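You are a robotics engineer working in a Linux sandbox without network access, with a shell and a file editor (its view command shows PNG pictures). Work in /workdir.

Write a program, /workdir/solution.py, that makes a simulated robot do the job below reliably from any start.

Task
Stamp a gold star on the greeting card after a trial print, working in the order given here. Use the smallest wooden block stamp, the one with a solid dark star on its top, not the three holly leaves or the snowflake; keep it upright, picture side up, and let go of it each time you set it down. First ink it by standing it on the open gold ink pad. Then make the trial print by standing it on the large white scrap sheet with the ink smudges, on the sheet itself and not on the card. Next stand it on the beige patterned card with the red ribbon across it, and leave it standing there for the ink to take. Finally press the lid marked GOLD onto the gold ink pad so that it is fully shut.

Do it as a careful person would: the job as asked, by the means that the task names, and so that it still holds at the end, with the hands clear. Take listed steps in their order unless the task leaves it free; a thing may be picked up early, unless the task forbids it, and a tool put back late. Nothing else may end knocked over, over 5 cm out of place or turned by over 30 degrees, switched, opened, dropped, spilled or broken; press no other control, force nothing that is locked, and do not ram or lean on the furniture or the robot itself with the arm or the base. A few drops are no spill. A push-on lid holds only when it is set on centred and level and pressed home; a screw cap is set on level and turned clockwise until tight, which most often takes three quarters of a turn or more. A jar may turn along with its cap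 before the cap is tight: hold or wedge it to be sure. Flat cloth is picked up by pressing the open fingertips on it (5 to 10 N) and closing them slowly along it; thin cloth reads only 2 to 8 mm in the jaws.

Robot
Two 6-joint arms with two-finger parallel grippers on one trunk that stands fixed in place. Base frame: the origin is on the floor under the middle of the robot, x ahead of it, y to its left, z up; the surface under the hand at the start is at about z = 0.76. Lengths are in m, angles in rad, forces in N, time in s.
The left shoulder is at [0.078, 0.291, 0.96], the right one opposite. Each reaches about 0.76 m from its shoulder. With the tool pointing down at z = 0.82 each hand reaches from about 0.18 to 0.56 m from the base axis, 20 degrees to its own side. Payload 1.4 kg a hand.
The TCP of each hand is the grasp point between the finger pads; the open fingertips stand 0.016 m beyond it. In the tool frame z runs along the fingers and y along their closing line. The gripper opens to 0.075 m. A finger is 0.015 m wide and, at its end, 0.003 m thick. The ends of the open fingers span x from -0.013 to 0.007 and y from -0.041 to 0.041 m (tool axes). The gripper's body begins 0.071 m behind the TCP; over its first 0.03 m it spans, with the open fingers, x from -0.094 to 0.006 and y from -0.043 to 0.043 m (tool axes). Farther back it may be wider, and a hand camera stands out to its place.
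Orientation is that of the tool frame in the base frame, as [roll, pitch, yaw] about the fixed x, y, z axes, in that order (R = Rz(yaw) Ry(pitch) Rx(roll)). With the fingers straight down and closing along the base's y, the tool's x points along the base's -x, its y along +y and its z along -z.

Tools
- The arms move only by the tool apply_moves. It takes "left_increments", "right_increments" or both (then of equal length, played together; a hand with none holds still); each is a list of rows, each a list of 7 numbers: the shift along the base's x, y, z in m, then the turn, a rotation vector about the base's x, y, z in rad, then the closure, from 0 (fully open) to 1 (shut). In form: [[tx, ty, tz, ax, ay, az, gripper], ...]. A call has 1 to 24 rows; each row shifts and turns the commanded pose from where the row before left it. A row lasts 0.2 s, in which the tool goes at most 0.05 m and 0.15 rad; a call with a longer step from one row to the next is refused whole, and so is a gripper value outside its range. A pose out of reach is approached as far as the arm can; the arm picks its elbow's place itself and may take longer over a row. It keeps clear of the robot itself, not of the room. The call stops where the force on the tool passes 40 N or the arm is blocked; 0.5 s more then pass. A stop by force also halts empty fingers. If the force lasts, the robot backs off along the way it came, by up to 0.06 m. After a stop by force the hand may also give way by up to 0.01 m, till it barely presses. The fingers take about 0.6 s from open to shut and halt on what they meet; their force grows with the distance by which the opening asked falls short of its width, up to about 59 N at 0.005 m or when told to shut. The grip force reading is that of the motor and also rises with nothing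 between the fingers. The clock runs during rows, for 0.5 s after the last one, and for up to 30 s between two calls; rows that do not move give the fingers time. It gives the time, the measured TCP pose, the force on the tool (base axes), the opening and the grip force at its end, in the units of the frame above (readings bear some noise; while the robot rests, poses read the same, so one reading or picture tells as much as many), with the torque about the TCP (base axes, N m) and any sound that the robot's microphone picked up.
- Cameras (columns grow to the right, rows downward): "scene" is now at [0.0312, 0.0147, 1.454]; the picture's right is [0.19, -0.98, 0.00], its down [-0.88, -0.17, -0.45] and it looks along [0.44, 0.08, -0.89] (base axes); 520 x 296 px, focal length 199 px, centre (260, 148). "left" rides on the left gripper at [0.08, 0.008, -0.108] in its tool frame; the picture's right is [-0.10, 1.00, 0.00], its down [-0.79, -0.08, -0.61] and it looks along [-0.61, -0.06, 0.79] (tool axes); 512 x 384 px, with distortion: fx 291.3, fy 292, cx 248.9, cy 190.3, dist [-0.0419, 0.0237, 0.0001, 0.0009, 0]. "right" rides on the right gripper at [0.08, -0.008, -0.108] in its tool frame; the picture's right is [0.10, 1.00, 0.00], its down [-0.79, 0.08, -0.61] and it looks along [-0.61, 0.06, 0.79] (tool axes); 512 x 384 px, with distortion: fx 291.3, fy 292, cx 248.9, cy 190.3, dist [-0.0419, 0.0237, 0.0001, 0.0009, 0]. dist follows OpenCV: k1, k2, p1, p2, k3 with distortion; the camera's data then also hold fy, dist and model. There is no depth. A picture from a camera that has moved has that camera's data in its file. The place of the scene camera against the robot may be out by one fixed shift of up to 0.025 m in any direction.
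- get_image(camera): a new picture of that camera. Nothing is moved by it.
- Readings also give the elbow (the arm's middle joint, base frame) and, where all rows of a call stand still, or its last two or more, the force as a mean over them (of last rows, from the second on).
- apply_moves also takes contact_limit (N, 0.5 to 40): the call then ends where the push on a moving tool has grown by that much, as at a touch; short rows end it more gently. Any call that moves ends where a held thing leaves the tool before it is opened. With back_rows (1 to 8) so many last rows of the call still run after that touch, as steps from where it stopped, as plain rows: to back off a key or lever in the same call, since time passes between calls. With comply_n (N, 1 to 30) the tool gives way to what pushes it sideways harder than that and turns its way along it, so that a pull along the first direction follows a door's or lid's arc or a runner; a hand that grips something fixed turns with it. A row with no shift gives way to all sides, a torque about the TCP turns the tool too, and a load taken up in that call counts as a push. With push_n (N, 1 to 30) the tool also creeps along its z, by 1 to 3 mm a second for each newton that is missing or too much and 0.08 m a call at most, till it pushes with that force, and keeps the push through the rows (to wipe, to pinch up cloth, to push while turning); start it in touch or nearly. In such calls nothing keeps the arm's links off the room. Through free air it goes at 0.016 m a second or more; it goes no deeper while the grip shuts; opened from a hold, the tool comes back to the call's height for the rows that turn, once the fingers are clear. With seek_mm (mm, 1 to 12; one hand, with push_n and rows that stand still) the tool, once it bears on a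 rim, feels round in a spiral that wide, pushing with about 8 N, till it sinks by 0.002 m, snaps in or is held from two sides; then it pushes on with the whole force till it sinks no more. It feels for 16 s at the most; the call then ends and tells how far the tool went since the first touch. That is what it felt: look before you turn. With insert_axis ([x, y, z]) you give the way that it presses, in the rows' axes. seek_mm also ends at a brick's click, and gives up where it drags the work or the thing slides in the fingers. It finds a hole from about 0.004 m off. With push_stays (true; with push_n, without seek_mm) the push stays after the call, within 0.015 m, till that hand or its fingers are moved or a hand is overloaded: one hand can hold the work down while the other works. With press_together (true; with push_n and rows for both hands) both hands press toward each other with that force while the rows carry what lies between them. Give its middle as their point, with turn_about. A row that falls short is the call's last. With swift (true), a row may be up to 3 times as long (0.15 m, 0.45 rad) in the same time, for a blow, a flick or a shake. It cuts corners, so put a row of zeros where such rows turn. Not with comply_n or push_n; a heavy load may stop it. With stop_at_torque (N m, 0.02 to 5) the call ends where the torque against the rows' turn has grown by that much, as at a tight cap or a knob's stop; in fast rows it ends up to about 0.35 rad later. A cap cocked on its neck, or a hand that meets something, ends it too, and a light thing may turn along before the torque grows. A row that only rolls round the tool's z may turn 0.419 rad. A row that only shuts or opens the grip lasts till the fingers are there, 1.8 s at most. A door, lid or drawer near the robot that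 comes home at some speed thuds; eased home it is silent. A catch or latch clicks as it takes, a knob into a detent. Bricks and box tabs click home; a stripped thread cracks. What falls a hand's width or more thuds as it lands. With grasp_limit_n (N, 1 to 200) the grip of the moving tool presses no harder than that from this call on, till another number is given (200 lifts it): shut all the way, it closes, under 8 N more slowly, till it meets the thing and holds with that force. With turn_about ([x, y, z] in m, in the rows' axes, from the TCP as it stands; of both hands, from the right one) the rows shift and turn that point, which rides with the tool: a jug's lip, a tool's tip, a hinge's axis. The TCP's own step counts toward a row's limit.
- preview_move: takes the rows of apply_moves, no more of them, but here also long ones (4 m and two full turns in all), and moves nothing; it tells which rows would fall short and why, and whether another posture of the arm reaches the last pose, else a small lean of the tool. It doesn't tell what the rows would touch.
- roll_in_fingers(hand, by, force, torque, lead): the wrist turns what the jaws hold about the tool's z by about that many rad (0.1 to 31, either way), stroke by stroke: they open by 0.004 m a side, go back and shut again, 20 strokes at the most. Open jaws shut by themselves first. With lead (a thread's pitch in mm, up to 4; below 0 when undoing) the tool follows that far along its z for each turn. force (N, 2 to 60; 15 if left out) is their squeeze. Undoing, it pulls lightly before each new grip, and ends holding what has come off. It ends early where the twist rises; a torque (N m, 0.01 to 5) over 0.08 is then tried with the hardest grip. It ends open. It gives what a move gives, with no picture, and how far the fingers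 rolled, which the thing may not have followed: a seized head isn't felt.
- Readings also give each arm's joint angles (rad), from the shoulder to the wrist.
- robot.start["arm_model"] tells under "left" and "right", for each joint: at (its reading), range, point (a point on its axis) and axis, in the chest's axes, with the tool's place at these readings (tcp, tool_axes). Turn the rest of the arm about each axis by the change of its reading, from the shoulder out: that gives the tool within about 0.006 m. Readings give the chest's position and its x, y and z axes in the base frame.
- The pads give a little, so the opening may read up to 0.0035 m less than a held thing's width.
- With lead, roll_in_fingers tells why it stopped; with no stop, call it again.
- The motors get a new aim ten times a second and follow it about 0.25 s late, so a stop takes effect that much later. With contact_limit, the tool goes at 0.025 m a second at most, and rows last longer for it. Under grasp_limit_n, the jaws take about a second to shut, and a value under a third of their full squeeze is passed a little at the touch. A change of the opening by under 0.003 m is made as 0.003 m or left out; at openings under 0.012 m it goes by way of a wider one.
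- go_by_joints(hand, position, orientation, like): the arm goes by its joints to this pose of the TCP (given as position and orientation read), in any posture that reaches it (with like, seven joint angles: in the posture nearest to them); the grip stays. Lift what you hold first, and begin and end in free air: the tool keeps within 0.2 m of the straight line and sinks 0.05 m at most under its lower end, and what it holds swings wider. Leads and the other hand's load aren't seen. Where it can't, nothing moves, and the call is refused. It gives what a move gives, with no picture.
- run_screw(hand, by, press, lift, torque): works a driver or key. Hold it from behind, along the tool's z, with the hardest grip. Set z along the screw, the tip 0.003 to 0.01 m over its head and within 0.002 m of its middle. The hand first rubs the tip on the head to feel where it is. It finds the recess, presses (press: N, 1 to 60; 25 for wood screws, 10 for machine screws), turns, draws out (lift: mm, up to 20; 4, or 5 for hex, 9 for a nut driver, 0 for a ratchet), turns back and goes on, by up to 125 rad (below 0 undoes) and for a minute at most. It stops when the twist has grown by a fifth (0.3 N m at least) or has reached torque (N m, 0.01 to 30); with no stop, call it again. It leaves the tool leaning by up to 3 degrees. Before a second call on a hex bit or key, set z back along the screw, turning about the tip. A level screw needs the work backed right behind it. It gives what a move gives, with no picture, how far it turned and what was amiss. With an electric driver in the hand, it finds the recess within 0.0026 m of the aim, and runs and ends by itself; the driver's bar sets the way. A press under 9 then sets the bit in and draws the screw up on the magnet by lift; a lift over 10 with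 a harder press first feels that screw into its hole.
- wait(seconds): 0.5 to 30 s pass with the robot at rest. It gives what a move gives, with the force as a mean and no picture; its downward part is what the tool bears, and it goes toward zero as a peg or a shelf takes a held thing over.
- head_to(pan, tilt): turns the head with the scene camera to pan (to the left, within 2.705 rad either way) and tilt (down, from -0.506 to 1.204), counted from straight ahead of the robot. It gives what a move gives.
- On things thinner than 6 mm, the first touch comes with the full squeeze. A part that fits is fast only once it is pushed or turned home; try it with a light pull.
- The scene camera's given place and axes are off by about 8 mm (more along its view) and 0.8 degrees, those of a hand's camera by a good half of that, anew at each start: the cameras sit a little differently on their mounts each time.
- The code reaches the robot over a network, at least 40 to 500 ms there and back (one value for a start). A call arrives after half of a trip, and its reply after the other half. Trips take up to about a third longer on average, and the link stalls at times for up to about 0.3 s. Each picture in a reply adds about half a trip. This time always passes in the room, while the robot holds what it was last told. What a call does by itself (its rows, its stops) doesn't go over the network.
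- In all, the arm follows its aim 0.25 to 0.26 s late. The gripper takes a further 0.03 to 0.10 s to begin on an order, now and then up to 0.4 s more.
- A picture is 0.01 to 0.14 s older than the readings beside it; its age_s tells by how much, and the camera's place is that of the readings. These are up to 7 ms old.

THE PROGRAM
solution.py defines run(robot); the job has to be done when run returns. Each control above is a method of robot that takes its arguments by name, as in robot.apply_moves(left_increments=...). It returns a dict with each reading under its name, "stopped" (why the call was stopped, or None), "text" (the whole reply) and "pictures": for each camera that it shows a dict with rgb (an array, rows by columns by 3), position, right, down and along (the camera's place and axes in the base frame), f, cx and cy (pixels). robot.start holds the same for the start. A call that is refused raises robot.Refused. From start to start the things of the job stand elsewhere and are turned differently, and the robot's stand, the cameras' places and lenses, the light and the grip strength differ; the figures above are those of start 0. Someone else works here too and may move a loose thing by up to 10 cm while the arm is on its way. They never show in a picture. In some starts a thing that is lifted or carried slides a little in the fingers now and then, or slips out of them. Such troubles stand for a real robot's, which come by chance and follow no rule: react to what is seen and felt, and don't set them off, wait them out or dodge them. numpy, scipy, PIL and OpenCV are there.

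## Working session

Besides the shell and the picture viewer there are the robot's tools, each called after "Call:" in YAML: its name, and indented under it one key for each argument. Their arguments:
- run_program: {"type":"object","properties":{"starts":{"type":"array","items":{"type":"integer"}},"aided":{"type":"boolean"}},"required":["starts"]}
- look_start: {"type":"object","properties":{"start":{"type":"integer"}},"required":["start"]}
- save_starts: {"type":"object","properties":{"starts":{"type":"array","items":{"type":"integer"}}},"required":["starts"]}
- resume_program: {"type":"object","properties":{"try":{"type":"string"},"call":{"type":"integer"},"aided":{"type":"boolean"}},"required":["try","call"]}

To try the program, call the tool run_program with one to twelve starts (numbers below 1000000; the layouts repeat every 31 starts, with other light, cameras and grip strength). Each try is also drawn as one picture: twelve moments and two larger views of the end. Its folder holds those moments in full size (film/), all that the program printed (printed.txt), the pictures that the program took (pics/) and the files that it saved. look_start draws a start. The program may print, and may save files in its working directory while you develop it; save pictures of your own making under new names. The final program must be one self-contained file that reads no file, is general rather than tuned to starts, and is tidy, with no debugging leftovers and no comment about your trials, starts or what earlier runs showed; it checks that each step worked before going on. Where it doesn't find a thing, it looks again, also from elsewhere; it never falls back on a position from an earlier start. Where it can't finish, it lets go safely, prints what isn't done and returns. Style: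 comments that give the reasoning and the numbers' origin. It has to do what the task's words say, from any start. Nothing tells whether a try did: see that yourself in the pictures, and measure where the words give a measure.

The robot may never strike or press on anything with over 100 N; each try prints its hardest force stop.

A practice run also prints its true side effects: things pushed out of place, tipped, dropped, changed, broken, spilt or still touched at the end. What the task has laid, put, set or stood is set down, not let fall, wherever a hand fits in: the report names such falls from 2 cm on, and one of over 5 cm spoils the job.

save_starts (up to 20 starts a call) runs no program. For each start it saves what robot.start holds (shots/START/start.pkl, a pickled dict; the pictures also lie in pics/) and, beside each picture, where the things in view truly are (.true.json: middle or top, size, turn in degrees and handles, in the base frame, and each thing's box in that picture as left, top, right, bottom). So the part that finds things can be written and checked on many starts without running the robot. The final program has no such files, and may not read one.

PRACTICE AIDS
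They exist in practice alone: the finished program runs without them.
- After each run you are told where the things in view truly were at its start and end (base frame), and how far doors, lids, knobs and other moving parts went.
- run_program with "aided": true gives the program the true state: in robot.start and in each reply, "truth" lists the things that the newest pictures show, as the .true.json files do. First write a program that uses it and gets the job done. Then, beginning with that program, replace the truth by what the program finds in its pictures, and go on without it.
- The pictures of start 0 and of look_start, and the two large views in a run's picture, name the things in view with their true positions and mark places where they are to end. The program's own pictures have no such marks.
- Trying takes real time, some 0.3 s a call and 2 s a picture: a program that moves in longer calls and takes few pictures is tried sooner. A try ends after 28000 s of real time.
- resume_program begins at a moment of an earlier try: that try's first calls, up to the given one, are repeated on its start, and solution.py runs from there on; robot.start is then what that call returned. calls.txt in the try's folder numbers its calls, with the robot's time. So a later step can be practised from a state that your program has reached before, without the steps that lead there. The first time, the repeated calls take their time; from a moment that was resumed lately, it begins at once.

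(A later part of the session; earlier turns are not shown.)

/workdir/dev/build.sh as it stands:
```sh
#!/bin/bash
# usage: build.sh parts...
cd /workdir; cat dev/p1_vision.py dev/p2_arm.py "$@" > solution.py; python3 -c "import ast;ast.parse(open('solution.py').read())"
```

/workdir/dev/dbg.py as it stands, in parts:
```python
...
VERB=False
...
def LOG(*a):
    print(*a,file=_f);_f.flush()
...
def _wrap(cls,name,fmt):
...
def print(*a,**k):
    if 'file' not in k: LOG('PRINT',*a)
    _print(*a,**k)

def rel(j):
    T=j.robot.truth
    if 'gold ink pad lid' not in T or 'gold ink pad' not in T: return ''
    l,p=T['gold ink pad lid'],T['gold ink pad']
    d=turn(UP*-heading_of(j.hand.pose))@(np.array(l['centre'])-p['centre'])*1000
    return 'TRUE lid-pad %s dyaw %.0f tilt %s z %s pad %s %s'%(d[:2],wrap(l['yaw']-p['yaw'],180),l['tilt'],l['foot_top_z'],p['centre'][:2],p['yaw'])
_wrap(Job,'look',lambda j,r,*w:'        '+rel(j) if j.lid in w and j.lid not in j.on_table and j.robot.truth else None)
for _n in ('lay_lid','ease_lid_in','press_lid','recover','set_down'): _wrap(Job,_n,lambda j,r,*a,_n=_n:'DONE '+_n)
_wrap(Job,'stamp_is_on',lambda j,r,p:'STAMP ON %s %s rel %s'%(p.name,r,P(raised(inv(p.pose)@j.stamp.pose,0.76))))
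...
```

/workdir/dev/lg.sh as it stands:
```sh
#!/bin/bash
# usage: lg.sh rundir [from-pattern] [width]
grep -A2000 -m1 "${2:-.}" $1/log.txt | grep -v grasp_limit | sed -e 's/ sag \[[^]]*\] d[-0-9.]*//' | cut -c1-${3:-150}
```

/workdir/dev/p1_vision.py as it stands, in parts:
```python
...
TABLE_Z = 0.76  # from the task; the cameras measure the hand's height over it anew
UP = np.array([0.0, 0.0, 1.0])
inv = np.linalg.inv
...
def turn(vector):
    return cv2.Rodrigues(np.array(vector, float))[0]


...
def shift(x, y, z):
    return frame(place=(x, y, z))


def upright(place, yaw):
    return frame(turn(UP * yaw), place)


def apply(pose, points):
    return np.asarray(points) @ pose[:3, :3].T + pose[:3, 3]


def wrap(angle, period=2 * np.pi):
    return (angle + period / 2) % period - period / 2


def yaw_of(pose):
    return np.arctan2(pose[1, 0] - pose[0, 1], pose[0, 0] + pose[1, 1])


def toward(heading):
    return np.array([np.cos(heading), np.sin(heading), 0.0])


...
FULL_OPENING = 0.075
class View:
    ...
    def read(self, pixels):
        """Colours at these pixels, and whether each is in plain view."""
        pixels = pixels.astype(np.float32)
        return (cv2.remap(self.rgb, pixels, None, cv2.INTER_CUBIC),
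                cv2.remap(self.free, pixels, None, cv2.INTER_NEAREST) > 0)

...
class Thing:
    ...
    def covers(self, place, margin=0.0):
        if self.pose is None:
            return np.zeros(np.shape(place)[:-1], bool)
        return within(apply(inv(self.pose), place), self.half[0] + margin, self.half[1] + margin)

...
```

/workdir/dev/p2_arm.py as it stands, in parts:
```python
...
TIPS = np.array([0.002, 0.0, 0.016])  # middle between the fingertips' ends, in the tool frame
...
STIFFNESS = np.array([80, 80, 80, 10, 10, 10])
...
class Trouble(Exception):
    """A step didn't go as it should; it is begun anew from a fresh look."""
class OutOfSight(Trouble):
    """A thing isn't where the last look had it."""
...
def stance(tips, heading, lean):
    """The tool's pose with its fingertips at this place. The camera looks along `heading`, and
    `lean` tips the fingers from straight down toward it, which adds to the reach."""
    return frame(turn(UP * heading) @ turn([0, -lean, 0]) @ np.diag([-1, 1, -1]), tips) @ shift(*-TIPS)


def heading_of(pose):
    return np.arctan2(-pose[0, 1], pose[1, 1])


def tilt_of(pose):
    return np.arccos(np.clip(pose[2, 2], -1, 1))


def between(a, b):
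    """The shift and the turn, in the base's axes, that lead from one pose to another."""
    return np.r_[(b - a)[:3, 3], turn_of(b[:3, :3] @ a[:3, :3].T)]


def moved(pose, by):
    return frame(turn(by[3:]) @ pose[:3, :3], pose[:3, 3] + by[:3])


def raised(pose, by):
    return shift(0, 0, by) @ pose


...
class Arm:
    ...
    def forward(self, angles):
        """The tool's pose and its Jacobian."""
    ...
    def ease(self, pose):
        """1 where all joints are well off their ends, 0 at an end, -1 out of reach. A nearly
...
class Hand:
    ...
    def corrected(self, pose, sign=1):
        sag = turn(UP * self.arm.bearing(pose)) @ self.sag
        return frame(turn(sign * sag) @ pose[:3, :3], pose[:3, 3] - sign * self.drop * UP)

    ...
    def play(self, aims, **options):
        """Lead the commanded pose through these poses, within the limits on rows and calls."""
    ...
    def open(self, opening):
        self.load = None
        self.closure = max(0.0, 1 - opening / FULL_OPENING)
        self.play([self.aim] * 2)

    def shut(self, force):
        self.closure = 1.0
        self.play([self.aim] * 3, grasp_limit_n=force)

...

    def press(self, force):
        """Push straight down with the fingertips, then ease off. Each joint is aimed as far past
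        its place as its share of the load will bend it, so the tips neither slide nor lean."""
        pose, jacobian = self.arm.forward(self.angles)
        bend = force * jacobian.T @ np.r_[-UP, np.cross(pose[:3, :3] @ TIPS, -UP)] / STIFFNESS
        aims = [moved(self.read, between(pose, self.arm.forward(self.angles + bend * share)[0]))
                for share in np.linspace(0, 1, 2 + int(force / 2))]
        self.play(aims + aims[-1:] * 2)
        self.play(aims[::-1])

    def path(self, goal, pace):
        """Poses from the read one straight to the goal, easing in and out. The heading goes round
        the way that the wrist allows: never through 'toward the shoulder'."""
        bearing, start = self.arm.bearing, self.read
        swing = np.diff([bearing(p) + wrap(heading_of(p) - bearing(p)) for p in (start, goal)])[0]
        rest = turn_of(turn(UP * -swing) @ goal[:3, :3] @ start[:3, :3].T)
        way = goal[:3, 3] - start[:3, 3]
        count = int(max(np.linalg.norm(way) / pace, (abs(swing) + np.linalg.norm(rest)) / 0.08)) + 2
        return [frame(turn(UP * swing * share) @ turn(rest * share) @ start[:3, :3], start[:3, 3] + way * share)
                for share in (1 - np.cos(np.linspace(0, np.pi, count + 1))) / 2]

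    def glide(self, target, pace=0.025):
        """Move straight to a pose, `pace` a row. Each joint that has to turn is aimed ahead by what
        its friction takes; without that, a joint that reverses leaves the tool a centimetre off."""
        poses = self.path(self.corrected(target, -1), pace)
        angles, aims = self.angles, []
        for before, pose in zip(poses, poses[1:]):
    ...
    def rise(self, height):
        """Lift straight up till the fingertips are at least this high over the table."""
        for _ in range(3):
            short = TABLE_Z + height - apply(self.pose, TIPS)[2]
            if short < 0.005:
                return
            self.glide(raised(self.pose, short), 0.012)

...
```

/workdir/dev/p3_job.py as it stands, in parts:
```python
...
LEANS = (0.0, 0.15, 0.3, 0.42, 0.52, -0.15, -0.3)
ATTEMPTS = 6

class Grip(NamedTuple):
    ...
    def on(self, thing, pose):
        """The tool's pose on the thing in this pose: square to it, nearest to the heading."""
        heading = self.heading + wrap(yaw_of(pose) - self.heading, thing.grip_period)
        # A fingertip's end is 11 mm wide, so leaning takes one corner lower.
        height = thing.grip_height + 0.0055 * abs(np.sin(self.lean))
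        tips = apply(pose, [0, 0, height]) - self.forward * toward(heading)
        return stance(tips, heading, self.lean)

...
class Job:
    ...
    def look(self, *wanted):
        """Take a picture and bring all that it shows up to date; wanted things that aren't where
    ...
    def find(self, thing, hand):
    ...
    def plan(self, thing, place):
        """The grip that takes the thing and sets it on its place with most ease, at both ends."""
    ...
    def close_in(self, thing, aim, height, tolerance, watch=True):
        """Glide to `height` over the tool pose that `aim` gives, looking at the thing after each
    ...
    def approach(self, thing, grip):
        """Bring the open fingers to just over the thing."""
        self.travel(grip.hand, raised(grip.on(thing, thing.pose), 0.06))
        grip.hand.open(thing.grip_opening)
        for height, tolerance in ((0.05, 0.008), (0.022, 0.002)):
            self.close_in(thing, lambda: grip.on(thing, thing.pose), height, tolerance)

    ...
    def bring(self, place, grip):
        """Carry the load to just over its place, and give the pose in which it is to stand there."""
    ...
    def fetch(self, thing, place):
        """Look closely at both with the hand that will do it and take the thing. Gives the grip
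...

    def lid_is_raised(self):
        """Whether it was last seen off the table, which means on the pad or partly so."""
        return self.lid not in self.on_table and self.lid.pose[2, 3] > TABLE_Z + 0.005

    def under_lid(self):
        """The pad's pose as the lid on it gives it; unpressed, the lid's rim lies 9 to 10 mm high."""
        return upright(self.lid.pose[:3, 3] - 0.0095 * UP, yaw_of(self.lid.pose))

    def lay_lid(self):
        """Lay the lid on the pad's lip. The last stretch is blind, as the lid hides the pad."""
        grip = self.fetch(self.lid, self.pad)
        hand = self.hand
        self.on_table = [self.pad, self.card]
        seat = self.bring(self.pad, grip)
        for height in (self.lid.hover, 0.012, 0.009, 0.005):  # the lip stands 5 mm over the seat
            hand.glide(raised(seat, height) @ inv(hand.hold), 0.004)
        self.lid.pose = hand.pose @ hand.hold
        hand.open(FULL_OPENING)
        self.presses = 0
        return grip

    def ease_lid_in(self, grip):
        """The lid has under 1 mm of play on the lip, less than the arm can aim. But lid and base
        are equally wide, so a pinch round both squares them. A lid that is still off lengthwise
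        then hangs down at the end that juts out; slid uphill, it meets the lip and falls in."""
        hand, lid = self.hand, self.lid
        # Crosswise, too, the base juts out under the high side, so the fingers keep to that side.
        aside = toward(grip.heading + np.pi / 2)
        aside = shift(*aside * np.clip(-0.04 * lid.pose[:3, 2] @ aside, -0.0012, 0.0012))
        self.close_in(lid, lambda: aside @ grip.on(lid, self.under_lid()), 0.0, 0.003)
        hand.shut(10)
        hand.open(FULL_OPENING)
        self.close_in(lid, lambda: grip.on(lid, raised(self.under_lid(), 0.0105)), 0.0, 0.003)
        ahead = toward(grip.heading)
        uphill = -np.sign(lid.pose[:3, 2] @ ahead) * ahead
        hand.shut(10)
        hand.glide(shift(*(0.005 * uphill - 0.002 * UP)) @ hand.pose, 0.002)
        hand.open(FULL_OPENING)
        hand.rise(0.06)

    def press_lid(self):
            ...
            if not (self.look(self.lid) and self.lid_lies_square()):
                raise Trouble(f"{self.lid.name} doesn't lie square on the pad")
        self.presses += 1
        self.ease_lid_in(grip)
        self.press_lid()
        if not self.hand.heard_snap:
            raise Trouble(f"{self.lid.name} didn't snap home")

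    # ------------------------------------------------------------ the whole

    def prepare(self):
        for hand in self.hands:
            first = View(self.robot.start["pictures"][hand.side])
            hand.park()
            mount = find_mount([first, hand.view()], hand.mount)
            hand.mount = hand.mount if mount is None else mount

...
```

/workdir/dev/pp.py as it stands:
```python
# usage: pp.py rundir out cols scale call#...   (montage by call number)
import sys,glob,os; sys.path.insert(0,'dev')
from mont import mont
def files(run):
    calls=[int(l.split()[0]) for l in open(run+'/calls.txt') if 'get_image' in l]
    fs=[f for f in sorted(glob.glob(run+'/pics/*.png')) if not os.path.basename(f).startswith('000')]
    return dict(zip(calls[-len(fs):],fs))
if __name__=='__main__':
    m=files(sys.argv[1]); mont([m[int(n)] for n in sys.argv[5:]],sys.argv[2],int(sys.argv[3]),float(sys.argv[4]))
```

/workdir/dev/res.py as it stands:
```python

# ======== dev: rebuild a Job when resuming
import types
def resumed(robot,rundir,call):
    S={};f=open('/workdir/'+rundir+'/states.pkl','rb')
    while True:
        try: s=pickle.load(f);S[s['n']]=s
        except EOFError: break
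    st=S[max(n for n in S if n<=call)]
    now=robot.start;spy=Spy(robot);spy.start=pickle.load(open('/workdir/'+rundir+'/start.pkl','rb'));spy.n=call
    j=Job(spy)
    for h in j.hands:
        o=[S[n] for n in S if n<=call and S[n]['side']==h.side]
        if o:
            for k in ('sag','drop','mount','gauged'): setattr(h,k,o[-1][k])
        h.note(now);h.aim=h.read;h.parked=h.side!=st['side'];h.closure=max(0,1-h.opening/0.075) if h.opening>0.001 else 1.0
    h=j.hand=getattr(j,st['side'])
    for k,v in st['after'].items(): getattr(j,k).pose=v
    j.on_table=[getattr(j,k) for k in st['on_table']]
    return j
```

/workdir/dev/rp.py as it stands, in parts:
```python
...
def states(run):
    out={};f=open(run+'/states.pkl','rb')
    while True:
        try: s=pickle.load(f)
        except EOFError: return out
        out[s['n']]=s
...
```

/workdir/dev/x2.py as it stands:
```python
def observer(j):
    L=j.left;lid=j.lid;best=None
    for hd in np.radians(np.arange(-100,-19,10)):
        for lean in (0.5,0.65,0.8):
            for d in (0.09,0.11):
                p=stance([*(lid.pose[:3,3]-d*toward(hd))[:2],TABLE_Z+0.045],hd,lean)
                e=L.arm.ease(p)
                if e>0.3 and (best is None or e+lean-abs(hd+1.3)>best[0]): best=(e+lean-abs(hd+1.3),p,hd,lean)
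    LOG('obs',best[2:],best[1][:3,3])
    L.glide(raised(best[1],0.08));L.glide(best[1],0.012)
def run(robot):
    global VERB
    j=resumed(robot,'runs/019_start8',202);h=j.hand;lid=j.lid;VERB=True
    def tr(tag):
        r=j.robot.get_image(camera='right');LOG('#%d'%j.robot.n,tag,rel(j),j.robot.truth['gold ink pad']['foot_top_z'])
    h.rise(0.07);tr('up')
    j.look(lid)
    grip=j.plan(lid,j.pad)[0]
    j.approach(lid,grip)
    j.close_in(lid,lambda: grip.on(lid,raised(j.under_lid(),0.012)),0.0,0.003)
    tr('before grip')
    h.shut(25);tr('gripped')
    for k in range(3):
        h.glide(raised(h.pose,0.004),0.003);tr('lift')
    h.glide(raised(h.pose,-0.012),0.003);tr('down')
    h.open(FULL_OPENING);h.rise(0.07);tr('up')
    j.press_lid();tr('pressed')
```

```bash
cd /workdir && cut -c1-170 runs/024_start8/log.txt | grep -A100 "before grip" | grep -v "^  *TRUE"
```

```text
#218 before grip TRUE lid-pad [0. 0.] dyaw -1 tilt 0 z [0.769, 0.781] pad [0.524, -0.061] 94.0 [0.76, 0.775]
   #219 t=383.9 {'grasp_limit_n': 25} [522.3 -67.2 790.5] [1.5, 0.5, 0.1] 0.0673 []
#220 gripped TRUE lid-pad [0. 0.] dyaw -1 tilt 0 z [0.77, 0.782] pad [0.524, -0.061] 94.0 [0.76, 0.775]
   #221 t=385.3 {} [522.1 -67.3 791.1] [0.1, -1.4, -1.1] 0.0673 []
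#222 lift TRUE lid-pad [0. 0.] dyaw -1 tilt 0 z [0.77, 0.782] pad [0.524, -0.061] 94.0 [0.76, 0.775]
   #223 t=386.7 {} [522.  -67.4 791.2] [-0.2, 1.0, -2.3] 0.0673 []
#224 lift TRUE lid-pad [0. 0.] dyaw -1 tilt 0 z [0.77, 0.783] pad [0.524, -0.061] 94.0 [0.76, 0.775]
   #225 t=388.2 {} [521.8 -67.4 791.8] [1.0, 1.0, -1.2] 0.0673 []
#226 lift TRUE lid-pad [0. 0.] dyaw -1 tilt 0 z [0.77, 0.783] pad [0.524, -0.061] 94.0 [0.76, 0.775]
   #227 t=390.2 {} [522.9 -67.5 788. ] [-8.9, -1.5, 4.3] 0.0673 []
#228 down TRUE lid-pad [0. 0.] dyaw 0 tilt 0 z [0.768, 0.781] pad [0.525, -0.061] 93.0 [0.76, 0.775]
   #229 t=391.4 {} [523.3 -66.6 786.8] [-2.6, -0.6, 2.8] 0.0749 []
   #230 t=393.4 {} [522.6 -67.3 840.4] [5.0, 0.8, -1.7] 0.0749 []
#231 up TRUE lid-pad [0. 0.] dyaw 0 tilt 0 z [0.769, 0.781] pad [0.524, -0.061] 93.0 [0.76, 0.775]
 #232 r tips [522.6 -61.1  65.5] h90 sag [-1.8 -0.7] d0.1 OK Lid [521.4 -62.5 7.1 y90.3 t0.6] q[0.98, 1.0, 0.75, 0.66] 
   #233 t=398.9 {'grasp_limit_n': 25} [524.2 -66.3 845.4] [3.0, 1.0, -1.4] 0.0 []
   #234 t=403.4 {} [519.2 -62.8 836.2] [-7.6, -3.7, -0.8] 0.0 []
 #235 r tips [521.  -61.8  60.1] h27 sag [-1.8 -0.7] d0.1 OK Lid [523.2 -61.3 6.3 y90.4 t0.6] q[0.92, 0.93, 0.76, 0.67] 
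  closed in 0.040 off [ 2.2  0.4 -1.9]
   #236 t=405.2 {} [520.8 -62.1 808.1] [-0.1, -0.3, 1.6] 0.0 []
 #237 r tips [522.6 -61.1  32. ] h27 sag [-1.8 -0.7] d0.1 OK Lid [523.0 -61.3 6.2 y90.3 t0.7] q[0.96, 0.86, 0.77, 0.67] 
  closed in 0.012 off [ 0.5 -0.3 -1.9]
   #238 t=407.3 {} [520.9 -62.2 797. ] [2.3, 1.6, 2.6] 0.0 []
   #239 t=410.3 {} [519.5 -63.1 793.9] [0.3, 1.4, 15.5] 0.0 ['heard: snap']
   #240 t=413.0 {} [520.5 -61.9 797.4] [-3.8, -1.2, -0.2] 0.0 []
   #241 t=414.8 {} [520.8 -62.3 841.6] [4.0, 2.1, 0.1] 0.0 []
DONE press_lid
#242 pressed TRUE lid-pad [0. 0.] dyaw 0 tilt 0 z [0.769, 0.781] pad [0.524, -0.061] 93.0 [0.76, 0.775]
```

```bash
cd /workdir && dev/lg.sh runs/019_start2 "DONE ease_lid_in" 150 | grep -v TRUE | head -14; python3 - <<'E'
s=open('dev/x2.py').read()
s=s[:s.index('def run')]+'''RUN,CALL='runs/019_start8',202
def run(robot):
    global VERB
    j=resumed(robot,RUN,CALL);h=j.hand;lid=j.lid;VERB=True
    def tr(tag):
        j.robot.get_image(camera='right');LOG('#%d'%j.robot.n,tag,rel(j))
    aim=stance(apply(lid.pose,[0,0,lid.height]),heading_of(h.pose),np.arccos(-h.pose[2,2]))
    h.glide(aim,0.001);tr('0mm')
    pose,jac=h.arm.forward(h.angles);a0=h.angles.copy();r0=h.read
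    bend=jac.T@np.r_[-UP,np.cross(pose[:3,:3]@TIPS,-UP)]/STIFFNESS
    def at(f): return moved(r0,between(pose,h.arm.forward(a0+bend*f)[0]))
    for f in (0,2,4,6,8,10,12,14):
        h.play([at(f+k/3) for k in range(1,7)]);tr('f%d'%(f+2))
    h.play([at(f) for f in (14,12,10,8,6,4,2,0)])
    h.rise(0.07);tr('up')
'''
open('dev/x2.py','w').write(s)
E
dev/build.sh dev/p3_job.py dev/dbg.py dev/res.py dev/x2.py
```

```text
DONE ease_lid_in
 #167 r tips [ 555.2 -102.1   57.3] h66 OK Lid [555.2 -100.2 11.6 y65.5 t0.8] q[1.0, 1.0, 0.72, 0.68] 
 #170 r tips [ 557.4 -100.2   67.1] h22 OK Lid [553.9 -99.1 7.0 y65.9 t1.5] q[1.0, 0.94, 0.75, 0.69] 
  closed in 0.040 off [-3.2  1.2 -8. ]
 #172 r tips [ 550.5 -100.3   23.1] h22 OK Lid [554.5 -96.8 6.7 y66.0 t1.2] q[1.0, 0.77, 0.76, 0.69] 
 #174 r tips [559.4 -95.   40.5] h22 OK Lid [554.0 -97.8 7.9 y66.0 t1.5] q[1.0, 0.88, 0.76, 0.69] 
 #176 r tips [553.1 -98.6  28.5] h22 OK Lid [554.7 -98.3 7.6 y66.1 t1.5] q[1.0, 0.82, 0.76, 0.69] 
  closed in 0.012 off [1.9 0.3 3.1]
   #177 t=329.8 {} [554.2 -98.6 801.7] [4.2, 1.6, 2.2] 0.0 ['heard: snap']
DONE press_lid
DONE recover
 #182 r tips [390.3 106.9 110. ] h51 OK Card [443.8 199.2 0.0 y45.7 t0.0] q[1.0, 0.81, 0.81] 
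 #183 r tips [390.3 106.9 109.8] h51 OK Stamp [446.8 200.1 1.0 y-18.8 t0.0] q[0.99, 0.48] 
 #184 r tips [390.3 106.9 109.8] h51 OK Card [443.9 199.3 0.0 y45.7 t0.0] q[1.0, 0.81, 0.87] 
```

Call:
resume_program:
  try: "019_start8"
  call: 202
  aided: true

```text
start 8: the program ran to its end; ended at 387 s after 23 calls; force stops 0; side effects: none; picture: runs/025_start8/film.png
truly, at the start (base frame, m): star stamp middle [0.603, -0.165, 0.772], turned -88.0 degrees; gold ink pad middle [0.52, -0.062, 0.768], turned 93.0 degrees; scrap card sheet middle [0.454, 0.146, 0.76], turned 88.0 degrees; acetate card front middle [0.455, 0.181, 0.761], turned 43.0 degrees; gold ink pad lid middle [0.42, -0.07, 0.766], turned 90.0 degrees; red ink pad lid middle [0.385, -0.32, 0.773], turned 92.0 degrees; red ink pad middle [0.385, -0.32, 0.768], turned 92.0 degrees; navy eraser block middle [0.407, 0.37, 0.77], turned 76.0 degrees; white foam tape roll middle [0.436, 0.381, 0.782], turned 77.0 degrees; clear plastic tray middle [0.48, 0.387, 0.775], turned 76.0 degrees; brown ink pad lid middle [0.4, -0.415, 0.773], turned 178.0 degrees; grey sanding block middle [0.519, 0.37, 0.78], turned 78.0 degrees; gold border sticker middle [0.597, 0.184, 0.761], turned 108.0 degrees; black foam stamping mat middle [0.495, 0.385, 0.77], turned 77.0 degrees; brown ink pad middle [0.4, -0.415, 0.768], turned 178.0 degrees; gem sticker sheet middle [0.615, 0.188, 0.76], turned 108.0 degrees
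truly, at the end (base frame, m): star stamp middle [0.454, 0.18, 0.773], turned -20.0 degrees; gold ink pad middle [0.525, -0.06, 0.768], turned 94.0 degrees; scrap card sheet middle [0.453, 0.145, 0.76], turned 88.0 degrees; acetate card front middle [0.454, 0.181, 0.761], turned 43.0 degrees; gold ink pad lid middle [0.525, -0.06, 0.773], turned 93.0 degrees; square stamp block middle [0.66, -0.065, 0.766], turned 81.0 degrees; holly stamp middle [0.64, 0.03, 0.772], turned 90.0 degrees; snowflake stamp middle [0.665, -0.15, 0.772], turned 102.0 degrees; green ink pad middle [0.745, -0.045, 0.768], turned 96.0 degrees; stamping platform lid middle [0.62, -0.29, 0.78], turned to -0.2 degrees (shut 0.0, open 115.0); greeting cling stamp middle [0.625, -0.29, 0.775], turned 90.0 degrees; stamping platform middle [0.62, -0.29, 0.772], turned 90.0 degrees; green ink pad lid middle [0.76, -0.155, 0.766], turned 86.0 degrees; navy eraser block middle [0.407, 0.37, 0.77], turned 76.0 degrees; gold border sticker middle [0.597, 0.184, 0.761], turned 108.0 degrees; gem sticker sheet middle [0.615, 0.188, 0.76], turned 108.0 degrees
truly, parts that move: stamping platform lid turns from 0 (shut) to 115 (open) degrees: -0.2 at the start, -0.2 to -0.2 on the way, -0.2 at the end
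```

```bash
cd /workdir && cut -c1-130 runs/025_start8/log.txt
```

```text
   #203 t=363.8 {} [518.4 -63.6 796.8] [3.0, 1.2, 5.4] 0.0 []
#204 0mm TRUE lid-pad [1.3 0.4] dyaw -1 tilt 0 z [0.768, 0.78] pad [0.524, -0.061] 94.0
   #205 t=365.8 {} [518.3 -63.8 796.7] [0.5, -0.7, 4.8] 0.0 []
#206 f2 TRUE lid-pad [1.3 0.4] dyaw -1 tilt 0 z [0.768, 0.781] pad [0.524, -0.061] 94.0
   #207 t=367.8 {} [518.  -63.9 795.8] [-6.5, -3.6, 5.4] 0.0 []
#208 f4 TRUE lid-pad [1.3 0.4] dyaw -1 tilt 0 z [0.768, 0.781] pad [0.524, -0.061] 94.0
   #209 t=369.9 {} [518.2 -64.  795.4] [2.3, 0.6, 8.0] 0.0 []
#210 f6 TRUE lid-pad [1.3 0.4] dyaw -1 tilt 0 z [0.768, 0.78] pad [0.524, -0.061] 94.0
   #211 t=372.1 {} [517.8 -64.3 794.2] [5.3, 2.9, 10.4] 0.0 ['heard: snap']
#212 f8 TRUE lid-pad [0. 0.] dyaw -1 tilt 0 z [0.767, 0.779] pad [0.524, -0.061] 94.0
   #213 t=374.1 {} [517.5 -64.2 793.5] [-5.6, -3.6, 11.8] 0.0 []
#214 f10 TRUE lid-pad [0. 0.] dyaw -1 tilt 0 z [0.767, 0.779] pad [0.524, -0.061] 94.0
   #215 t=376.2 {} [517.9 -65.4 793.2] [-5.2, -3.0, 13.0] 0.0 []
#216 f12 TRUE lid-pad [0. 0.] dyaw -1 tilt 0 z [0.767, 0.779] pad [0.525, -0.061] 94.0
   #217 t=378.2 {} [517.4 -64.3 792.7] [-4.4, -2.7, 15.7] 0.0 []
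#218 f14 TRUE lid-pad [0. 0.] dyaw -1 tilt 0 z [0.767, 0.779] pad [0.525, -0.061] 94.0
   #219 t=380.2 {} [517.5 -64.5 792.3] [1.0, 0.6, 18.4] 0.0 []
#220 f16 TRUE lid-pad [-0.5 -0.9] dyaw -1 tilt 0 z [0.767, 0.779] pad [0.525, -0.06] 94.0
   #221 t=382.7 {} [518.6 -64.1 795.9] [-2.8, -2.0, 2.6] 0.0 []
   #222 t=384.5 {} [516.4 -63.9 835.5] [4.1, 1.6, -1.0] 0.0 []
   #223 t=385.6 {} [514.3 -63.8 836.8] [-12.3, -5.7, -1.2] 0.0 []
   #224 t=386.6 {} [513.5 -63.9 839.2] [-1.8, -1.5, -1.2] 0.0 []
#225 up TRUE lid-pad [0. 0.] dyaw -1 tilt 0 z [0.767, 0.779] pad [0.525, -0.06] 94.0
```

```bash
cd /workdir && grep -A70 "DONE lay_lid" runs/019_start15/log.txt | grep -v TRUE | sed -e 's/ q\[.*//' | cut -c1-150 | head -48
```

```text
DONE lay_lid
 #153 r tips [557.1 -65.7  20.3] h-6 sag [0.6 3.5] d5.0 OK Lid [557.1 -65.5 14.2 y-5.9 t1.0]
PRINT Beginning again: the GOLD lid doesn't lie square on the pad.
DONE recover
 #156 r tips [539.5 -74.6 112.2] h25 sag [0.6 3.5] d5.0 OK Lid [558.4 -67.6 11.8 y-5.9 t1.7]
PLAN the GOLD lid -> the gold ink pad: right lean 0.52 take -6 set -6 fwd 0.000
 #160 r tips [560.  -67.9  68.2] h-6 sag [0.6 3.5] d5.0 OK Lid [557.6 -64.4 14.1 y-5.8 t1.0]
  closed in 0.050 off [-2.4  3.5  0.7]
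 #162 r tips [556.8 -62.9  42.8] h-6 sag [0.6 3.5] d5.0 OK Lid [556.5 -63.4 13.8 y-5.7 t1.0]
  closed in 0.022 off [-0.4 -0.5 -2.2]
 #164 r tips [558.9 -63.2  13.4] h-6 sag [0.6 3.5] d5.0 OK Lid [558.1 -64.4 13.9 y-5.6 t0.9]
 #166 r tips [559.3 -64.6  13.3] h-6 sag [0.6 3.5] d5.0 OK Lid [558.6 -65.9 13.8 y-5.7 t0.9]
 #168 r tips [559.6 -65.2  13. ] h-6 sag [0.6 3.5] d5.0 OK Lid [558.9 -66.5 13.6 y-5.7 t0.8]
 #170 r tips [559.8 -65.4  12.8] h-6 sag [0.6 3.5] d5.0 OK Lid [559.1 -66.7 13.4 y-5.7 t0.8]
 #172 r tips [559.9 -65.4  12.5] h-6 sag [0.6 3.5] d5.0 OK Lid [559.2 -66.7 13.1 y-5.7 t0.9]
 #174 r tips [560.5 -65.5  12.3] h-6 sag [0.6 3.5] d5.0 OK Lid [559.8 -66.8 13.0 y-5.7 t0.8]
 #176 r tips [561.2 -65.8  12.7] h-6 sag [0.6 3.5] d5.0 OK Lid [560.4 -67.1 13.2 y-5.6 t0.7]
 #178 r tips [562.4 -66.5  12.7] h-6 sag [0.6 3.5] d5.0 OK Lid [561.6 -67.8 13.3 y-5.5 t0.8]
 #180 r tips [562.8 -66.4  12.3] h-5 sag [0.6 3.5] d5.0 OK Lid [562.2 -67.8 13.0 y-5.3 t0.7]
 #182 r tips [564.9 -67.4  12.7] h-5 sag [0.6 3.5] d5.0 OK Lid [564.1 -68.8 13.1 y-5.3 t0.8]
 #184 r tips [565.2 -67.7  12.5] h-5 sag [0.6 3.5] d5.0 OK Lid [564.4 -69.0 13.0 y-5.2 t0.8]
  closed in 0.000 off [-0.9 -1.8 -4.2]
   #185 t=361.1 {'grasp_limit_n': 10} [560.  -68.4 792.1] [-2.5, 0.1, 5.2] 0.0676 []
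 #188 r tips [562.4 -70.7  13.5] h-5 sag [0.6 3.5] d5.0 OK Lid [567.2 -72.2 12.9 y-5.7 t1.6]
 #190 r tips [565.  -75.5  14.8] h-6 sag [0.6 3.5] d5.0 OK Lid [567.5 -72.8 12.9 y-5.7 t1.5]
 #192 r tips [569.1 -72.   17.8] h-6 sag [0.6 3.5] d5.0 OK Lid [566.9 -71.2 13.2 y-5.6 t1.5]
  closed in 0.000 off [-2.2  0.9  1.1]
   #193 t=369.9 {'grasp_limit_n': 10} [563.1 -71.2 797.7] [1.5, 1.3, 2.3] 0.0676 []
   #195 t=372.7 {} [565.9 -72.8 791.2] [-4.0, -1.6, 0.2] 0.0752 ['heard: snap']
DONE ease_lid_in
 #199 r tips [560.6 -81.2  48.4] h-6 sag [0.6 3.5] d5.0 OK Lid [571.9 -74.3 13.4 y-5.4 t1.4]
   #200 t=383.1 {'grasp_limit_n': 25} [556.6 -79.  832.6] [4.8, 3.7, -1.0] 0.0 []
 #202 r tips [572.4 -75.5  59.4] h24 sag [0.6 3.5] d5.0 OK Lid [571.3 -73.8 10.2 y-5.3 t0.5]
  closed in 0.040 off [-1.2  1.6  2.8]
 #204 r tips [570.5 -75.3  28.6] h24 sag [0.6 3.5] d5.0 OK Lid [570.5 -73.2 10.4 y-5.3 t0.5]
 #206 r tips [570.7 -73.5  26.4] h24 sag [0.6 3.5] d5.0 OK Lid [570.0 -71.5 11.4 y-5.1 t0.7]
 #208 r tips [569.3 -72.3  28.7] h24 sag [0.6 3.5] d5.0 OK Lid [569.7 -71.5 12.2 y-5.2 t0.6]
 #210 r tips [569.1 -72.5  30.1] h24 sag [0.6 3.5] d5.0 OK Lid [569.8 -71.7 11.8 y-5.2 t0.5]
 #212 r tips [567.5 -73.9  30.3] h24 sag [0.6 3.5] d5.0 OK Lid [570.0 -72.6 11.6 y-5.3 t0.6]
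  closed in 0.012 off [2.4 1.3 5.2]
DONE press_lid
DONE recover
 #218 r tips [398.6 112.1 109.2] h50 sag [0.5 4.9] d7.4 OK Card [451.0 197.1 0.0 y40.0 t0.0]
 #219 r tips [398.6 112.1 109.6] h50 sag [0.4 5.1] d7.0 OK Stamp [452.6 196.7 1.0 y-21.4 t0.0]
 #220 r tips [398.6 112.1 109.7] h50 sag [0.4 5.1] d6.9 OK Card [451.0 196.6 0.0 y40.0 t0.0]
STAMP ON the card True rel [1.2 -1.0 1.0 y-61.5 t0.0]
```

```bash
cd /workdir && cat dev/rp.py | head -40; cat > /tmp/t1.py <<'E'
exec(open('/workdir/dev/rp.py').read())
import glob
for run in sorted(glob.glob('/workdir/runs/01[789]_start*')):
    try: S=states(run)
    except Exception as e: continue
    S=[S[k] for k in sorted(S)] if isinstance(S,dict) else S
    last=None
    for st in S:
        if st['load']=='lid' and 'pad' in st['wanted']: last=st
        elif last is not None and st['load'] is None and 'lid' in st['wanted'] and st['ok']:
            pad=last['after']['pad'];lid=st['after']['lid'];T=st['truth']
            hd=heading_of(st['read']);R=turn(UP*-hd)
            l,p=T['gold ink pad lid'],T['gold ink pad']
            p0=last['truth']['gold ink pad']
            print(run[-12:],'est off',np.round(R@(lid-pad)[:3,3]*1000,1),'up',np.round(np.degrees(R@lid[:3,2])[:2],1),'dyaw %.1f'%np.degrees(wrap(yaw_of(lid)-yaw_of(pad),np.pi)),'| true',np.round(R@(np.array(l['centre'])-p['centre'])*1000,1)[:2],l['tilt'],l['foot_top_z'],'pad moved',np.round(R@(np.array(p['centre'])-p0['centre'])*1000,1)[:2],'padz %.1f'%(pad[2,3]*1000-760),'padup',np.round(np.degrees(R@pad[:3,2])[:2],1))
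            last=None
E
python3 /tmp/t1.py
```

```text
# offline replay of single looks: states(run), rebuild(run,st) -> job,wanted
import sys,json,pickle,types; sys.path.insert(0,'dev')
from pp import files
exec(''.join(open('dev/'+f).read() for f in ('p1_vision.py','p2_arm.py','p3_job.py')))
np.set_printoptions(precision=2,suppress=True,linewidth=170)
def P(p): return None if p is None else '[%.1f %.1f %.1f y%.1f t%.1f]'%(*(p[:3,3]*1000-[0,0,760]),np.degrees(yaw_of(p)),np.degrees(tilt_of(p)))
def states(run):
    out={};f=open(run+'/states.pkl','rb')
    while True:
        try: s=pickle.load(f)
        except EOFError: return out
        out[s['n']]=s
def picture(run,n):
    f=files(run)[n];j=json.load(open(f[:-4]+'.json'));j['rgb']=cv2.imread(f)[...,::-1];return j
def rebuild(run,st):
    r=types.SimpleNamespace(start=pickle.load(open(run+'/start.pkl','rb')))
    r.get_image=lambda camera:{'pictures':{camera:picture(run,st['n'])}}
    j=Job(r);h=j.hand=getattr(j,st['side'])
    for k in ('read','sag','drop','mount','gauged','opening','hold'): setattr(h,k,st[k])
    h.load=getattr(j,st['load']) if st['load'] else None
    for k,v in st['poses'].items(): getattr(j,k).pose=v
    j.on_table=[getattr(j,k) for k in st['on_table']]
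    return j,[getattr(j,k) for k in st['wanted']]
def draw(view,thing,pose,sc=2,im=None,col=(0,255,0)):
    if im is None:
        im=cv2.resize(np.clip(view.rgb*(0.6+0.4*view.free[...,None])*1.3,0,255).astype(np.uint8)[...,::-1],None,fx=sc,fy=sc,interpolation=cv2.INTER_CUBIC)
    for p in view.pixels(apply(pose,thing.edges(inv(pose)[:3,3])[:,:3])): cv2.circle(im,tuple(int(v) for v in (p+0.5)*sc),1,col,-1)
    return im
s/018_start1 est off [-119.8   52.7    5.1] up [-0.1 -1.5] dyaw 68.2 | true [-114.6   53.6] 0 [0.76, 0.772] pad moved [0. 0.] padz -3.1 padup [0.1 0.2]
s/018_start1 est off [-122.4   50.2    1.9] up [-0.1 -1.8] dyaw 69.0 | true [-116.3   50.8] 0 [0.76, 0.772] pad moved [0. 0.] padz 0.3 padup [-0.1 -0.1]
s/018_start3 est off [-0.   0.3 11. ] up [-2.3  3.6] dyaw -0.2 | true [-4.2  2.8] 4 [0.767, 0.787] pad moved [0. 0.] padz -0.6 padup [-0.1  0.1]
s/018_start4 est off [2.2 1.5 9.9] up [2.5 1.3] dyaw -0.4 | true [ 3.3 -1.4] 2 [0.768, 0.783] pad moved [0. 0.] padz 1.4 padup [0.  0.4]
s/019_start1 est off [0.3 0.6 7.7] up [0.7 0.7] dyaw 0.0 | true [0. 0.] 0 [0.769, 0.781] pad moved [0. 0.] padz 1.2 padup [0.1 0.2]
/019_start15 est off [-0.3  0.2 10.9] up [-0.8  0.7] dyaw -0.2 | true [-1.3  2.9] 2 [0.769, 0.783] pad moved [0. 0.] padz 3.3 padup [-0. -1.]
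s/019_start2 est off [-0.6 -0.4  7.9] up [0.8 0.1] dyaw -0.2 | true [0. 0.] 0 [0.769, 0.781] pad moved [0. 0.] padz 2.7 padup [ 0. -0.]
/019_start21 est off [1.1 0.8 8. ] up [1.2 0.3] dyaw 0.3 | true [0. 0.] 0 [0.769, 0.781] pad moved [0. 0.] padz 3.8 padup [0.2 0.1]
s/019_start6 est off [-0.5 -1.2  9.3] up [ 0.4 -0.6] dyaw 0.0 | true [ 0.4 -3. ] 2 [0.769, 0.783] pad moved [0. 0.] padz 1.0 padup [0.  0.2]
s/019_start8 est off [ 1.8 -0.7  9.6] up [ 2.4 -0.5] dyaw 0.6 | true [ 4.  -0.1] 3 [0.767, 0.783] pad moved [0. 0.] padz -1.3 padup [-0.1 -0.3]
```

```bash
cd /workdir && grep -A42 "DONE lay_lid" runs/019_start8/log.txt | sed -e 's/ q\[.*//' -e 's/ sag \[[^]]*\] d[-0-9.]*//' | cut -c1-130 | head -24;  grep -A42 "DONE lay_lid" runs/018_start4/log.txt | sed -e 's/ q\[.*//' -e 's/ sag \[[^]]*\] d[-0-9.]*//' | cut -c1-130 | head -22
```

```text
DONE lay_lid
 #148 r tips [519.2 -59.5  19.2] h91 OK Lid [518.4 -59.8 8.4 y91.3 t2.5]
        TRUE lid-pad [ 4.  -0.1] dyaw 1 tilt 3 z [0.767, 0.783] pad [0.52, -0.062] 93.0
 #150 r tips [518.3 -59.5   5.3] h91 OK Lid [518.2 -58.1 8.1 y91.5 t2.4]
        TRUE lid-pad [ 4.  -0.1] dyaw 1 tilt 3 z [0.767, 0.783] pad [0.52, -0.062] 93.0
  closed in 0.000 off [-0.4  1.4 -1.9]
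   #151 t=276.3 {'grasp_limit_n': 10} [518.6 -65.8 780.2] [-1.9, -2.4, 0.7] 0.068 []
 #154 r tips [516.7 -59.   11.3] h91 OK Lid [518.1 -57.9 9.0 y91.5 t2.4]
        TRUE lid-pad [4.  0.9] dyaw 1 tilt 3 z [0.767, 0.783] pad [0.521, -0.062] 93.0
 #156 r tips [519.  -57.6  15.8] h91 OK Lid [518.1 -58.3 8.8 y91.4 t2.5]
        TRUE lid-pad [4.  0.9] dyaw 1 tilt 3 z [0.767, 0.783] pad [0.521, -0.062] 93.0
  closed in 0.000 off [-0.9 -0.7 -1.2]
   #157 t=282.2 {'grasp_limit_n': 10} [520.7 -63.3 791.6] [2.3, 1.0, -0.7] 0.0676 []
DONE ease_lid_in
 #161 r tips [518.4 -60.1  56.4] h92 OK Lid [520.7 -59.8 9.1 y91.1 t2.5]
        TRUE lid-pad [ 4.  -0.1] dyaw 1 tilt 3 z [0.767, 0.783] pad [0.522, -0.062] 93.0
   #162 t=291.9 {'grasp_limit_n': 25} [519.6 -66.4 836.2] [-1.1, -0.3, -0.9] 0.0 []
 #164 r tips [521.7 -59.6  63.4] h28 OK Lid [521.7 -58.5 6.3 y91.3 t1.8]
        TRUE lid-pad [1.9 3.5] dyaw 1 tilt 3 z [0.767, 0.783] pad [0.522, -0.062] 93.0
  closed in 0.040 off [ 0.1  1.4 -5.1]
 #166 r tips [521.9 -58.2  32.3] h27 OK Lid [521.4 -58.1 6.6 y91.1 t1.9]
        TRUE lid-pad [1.8 3.5] dyaw 1 tilt 3 z [0.767, 0.783] pad [0.522, -0.062] 93.0
  closed in 0.012 off [-0.5  0.5 -1.7]
DONE press_lid
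DONE lay_lid
 #198 r tips [499.9 -67.9  18.2] h-11 OK Lid [499.6 -68.1 11.2 y-11.7 t2.8]
        TRUE lid-pad [ 3.3 -1.4] dyaw 0 tilt 2 z [0.768, 0.783] pad [0.495, -0.075] -13.0
 #200 r tips [500.  -69.2   6.6] h-12 OK Lid [500.3 -68.4 11.4 y-11.7 t2.8]
        TRUE lid-pad [ 3.3 -1.4] dyaw 0 tilt 2 z [0.768, 0.783] pad [0.495, -0.075] -13.0
  closed in 0.000 off [ 0.2 -0.  -1.1]
   #201 t=318.7 {'grasp_limit_n': 10} [498.4 -68.2 784.5] [-3.4, -3.3, 0.6] 0.0679 []
 #204 r tips [498.8 -69.2  11.6] h-12 OK Lid [500.1 -68.7 10.8 y-11.6 t2.9]
        TRUE lid-pad [ 3.1 -0.4] dyaw 0 tilt 2 z [0.768, 0.783] pad [0.495, -0.076] -13.0
 #206 r tips [499.4 -69.   12.8] h-12 OK Lid [500.0 -68.0 12.0 y-11.6 t2.7]
        TRUE lid-pad [ 3.1 -0.4] dyaw 0 tilt 2 z [0.768, 0.783] pad [0.495, -0.076] -13.0
 #208 r tips [501.1 -67.3  17.3] h-12 OK Lid [499.7 -67.5 12.0 y-11.6 t2.8]
        TRUE lid-pad [ 3.1 -0.4] dyaw 0 tilt 2 z [0.768, 0.783] pad [0.495, -0.076] -13.0
  closed in 0.000 off [-1.4 -0.2 -0.6]
   #209 t=326.2 {'grasp_limit_n': 10} [498.6 -66.8 795.6] [3.3, 1.8, -1.0] 0.0679 []
DONE ease_lid_in
 #213 r tips [497.3 -69.7  57.8] h-12 OK Lid [497.8 -68.9 12.2 y-12.1 t2.8]
        TRUE lid-pad [ 2.2 -0.6] dyaw 0 tilt 2 z [0.768, 0.783] pad [0.495, -0.076] -13.0
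   #214 t=335.0 {'grasp_limit_n': 25} [495.  -68.2 838.5] [2.4, 1.5, -2.3] 0.0 []
 #216 r tips [497.4 -67.3  66.6] h28 OK Lid [497.6 -67.7 9.3 y-11.2 t2.0]
        TRUE lid-pad [ 1.3 -1.8] dyaw 0 tilt 2 z [0.768, 0.783] pad [0.495, -0.076] -13.0
  closed in 0.040 off [ 0.6 -0.3 -5.3]
```

```bash
cd /workdir
python3 - <<'E'
import re
s=open('dev/p2_arm.py').read()
a=s.index('    def press(self, force):');b=s.index('    def path(self')
s=s[:a]+'''    def press(self, force):
        """Push straight down with the fingertips till this force or a snap, then ease off. Each
        joint is aimed as far past its place as its share of the load will bend it, so the tips
        neither slide nor lean. The force grows slowly: a jolt catches a lid before it is home."""
        start, angles = self.read, self.angles
        pose, jacobian = self.arm.forward(angles)
        bend = jacobian.T @ np.r_[-UP, np.cross(pose[:3, :3] @ TIPS, -UP)] / STIFFNESS  # for 1 N

        def bear(forces):
            self.play([moved(start, between(pose, self.arm.forward(angles + bend * each)[0])) for each in forces])

        for forces in np.array_split(np.arange(0, force, 0.25), np.ceil(force / 6)):
            bear(forces)
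            if self.heard_snap:
                break
        bear(np.linspace(forces[-1], 0, 2 + int(forces[-1] / 2)))

    def sink(self, height):
        """Creep straight down till the fingertips are at this z. The aim moves only by what is
        missing, so the hand may fall short, but it never overshoots into what it is to touch."""
        for _ in range(3):
            left = apply(self.pose, TIPS)[2] - height
            if left > 0.001:
                self.play([raised(self.aim, -by) for by in np.linspace(0, left, 2 + int(left / 0.001))[1:]])

'''+s[b:]
s=s.replace('''def heading_of(pose):''','''def corner_drop(lean):
    """How much lower than its middle a fingertip's end reaches when leaning; it is 11 mm wide."""
    return 0.0055 * abs(np.sin(lean))


def heading_of(pose):''')
open('dev/p2_arm.py','w').write(s)

s=open('dev/p3_job.py').read()
s=s.replace('''        # A fingertip's end is 11 mm wide, so leaning takes one corner lower.
        height = thing.grip_height + 0.0055 * abs(np.sin(self.lean))
        tips = apply(pose, [0, 0, height]) - self.forward * toward(heading)
''','''        tips = apply(pose, [0, 0, thing.grip_height + corner_drop(self.lean)]) - self.forward * toward(heading)
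''')
a=s.index('    def lid_is_raised(self):');b=s.index('    # ------------------------------------------------------------ the whole')
s=s[:a]+'''    def lid_is_raised(self):
        """Whether it was last seen on the pad or partly so: over the pad's place, or else clearly
        off the table, as when both have been moved."""
        lid = self.lid
        return lid not in self.on_table and bool(self.pad.covers(lid.pose[:3, 3]) or lid.pose[2, 3] > TABLE_Z + 0.005)

    def lid_lies_square(self):
        """Whether easing can get it in: on the lip it tilts by up to 3 degrees, and with a wall
        on the sponge by 4 to 7."""
        return self.lid_is_raised() and tilt_of(self.lid.pose) < 0.12

    def under_lid(self):
        """The pad's pose as the lid on it gives it; unpressed, the lid's rim lies 9 to 10 mm high."""
        return upright(self.lid.pose[:3, 3] - 0.0095 * UP, yaw_of(self.lid.pose))

    def lay_lid(self):
        """Lay the lid on the pad's lip. The last stretch is blind, as the lid hides the pad."""
        grip = self.fetch(self.lid, self.pad)
        hand = self.hand
        self.on_table = [self.pad, self.card]
        seat = self.bring(self.pad, grip)
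        for height in (self.lid.hover, 0.012, 0.009, 0.005):  # the lip stands 5 mm over the seat
            hand.glide(raised(seat, height) @ inv(hand.hold), 0.004)
        self.lid.pose = hand.pose @ hand.hold
        hand.open(FULL_OPENING)
        self.presses = 0
        return grip

    def pinch_lid(self, grip):
        """The lid has under 1 mm of play on the lip, less than the arm can aim. But lid and base
        are equally wide, so a pinch round both squares them."""
        hand, lid = self.hand, self.lid
        # The base juts out under the lid's high side, so the fingers keep to that side. So slight
        # a tilt may be misread, and the second try takes the other one.
        aside = toward(grip.heading + np.pi / 2)
        aside *= np.sign(lid.pose[:3, 2] @ aside) * (0.0013 if self.presses == 1 else -0.0013)

        def aim():
            return shift(*aside) @ grip.on(lid, self.under_lid())

        self.close_in(lid, aim, 0.009, 0.0018)
        for _ in range(2):
            hand.glide(aim(), 0.004)
        hand.shut(10)
        hand.open(FULL_OPENING)

    def slide_lid(self, grip):
        """A lid that is off lengthwise hangs down at the end that juts out. Moved uphill by more
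        than the 4.5 mm that it can be off, it meets the lip with that end and falls in."""
        hand, lid = self.hand, self.lid
        ahead = toward(grip.heading)
        slope = lid.pose[:3, 2] @ ahead
        if abs(slope) > 0.025 or self.presses:  # half the slope that it has on the lip
            self.close_in(lid, lambda: grip.on(lid, raised(self.under_lid(), 0.0105)), 0.0, 0.003)
            hand.shut(10)
            goal = shift(*-0.006 * np.sign(slope) * ahead) @ raised(hand.pose, 0.0005)  # borne, not rubbed
            for _ in range(2):
                hand.glide(goal, 0.002)
            hand.open(FULL_OPENING)

    def press_lid(self):
        """Press its middle with the shut fingertips, as upright as the reach allows."""
        hand, lid = self.hand, self.lid
        hand.rise(0.06)
        if not self.look(lid):
            raise OutOfSight(f"{lid.name} is no longer where it was")
        bearing = hand.arm.bearing(lid.pose)

        def aim():
            return stance(apply(lid.pose, [0, 0, lid.height + corner_drop(lean)]), bearing, lean)

        for lean in np.arange(0, 0.7, 0.05):
            if min(hand.arm.ease(hand.corrected(raised(aim(), up), -1)) for up in (0.0, 0.04)) > 0.45:
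                break
        hand.shut(25)
        self.close_in(lid, aim, 0.04, 0.008)
        self.close_in(lid, aim, 0.016, 0.004)
        hand.sink(apply(aim(), TIPS)[2])
        hand.press(24)  # push fits take 6 to 30 N, this one about 10
        hand.rise(0.07)

    def shut_pad(self):
        if any(hand.heard_snap for hand in self.hands):
            return
        self.find(self.lid, self.hand)
        if self.lid_lies_square() and self.presses < 3:
            self.pad.pose = self.under_lid()
            grip = self.plan(self.lid, self.pad)[0]
            self.approach(self.lid, grip)
        else:
            grip = self.lay_lid()
            if not (self.look(self.lid) and self.lid_lies_square()):
                raise Trouble(f"{self.lid.name} doesn't lie square on the pad")
        self.pinch_lid(grip)
        self.slide_lid(grip)
        self.presses += 1
        self.press_lid()
        if not self.hand.heard_snap:
            raise Trouble(f"{self.lid.name} didn't snap home")

'''+s[b:]
s=s.replace("ATTEMPTS = 6","ATTEMPTS = 8")
open('dev/p3_job.py','w').write(s)
s=open('dev/dbg.py').read()
s=s.replace("'ease_lid_in'","'pinch_lid','slide_lid'")
s=s.replace("for _n in ('lay_lid'","_wrap(Hand,'sink',lambda h,r,z:'  sunk to %.1f of %.1f'%(apply(h.pose,TIPS)[2]*1000-760,z*1000-760))\nfor _n in ('lay_lid'")
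open('dev/dbg.py','w').write(s)
E
dev/build.sh dev/p3_job.py dev/dbg.py
```

```text
(no output)
```

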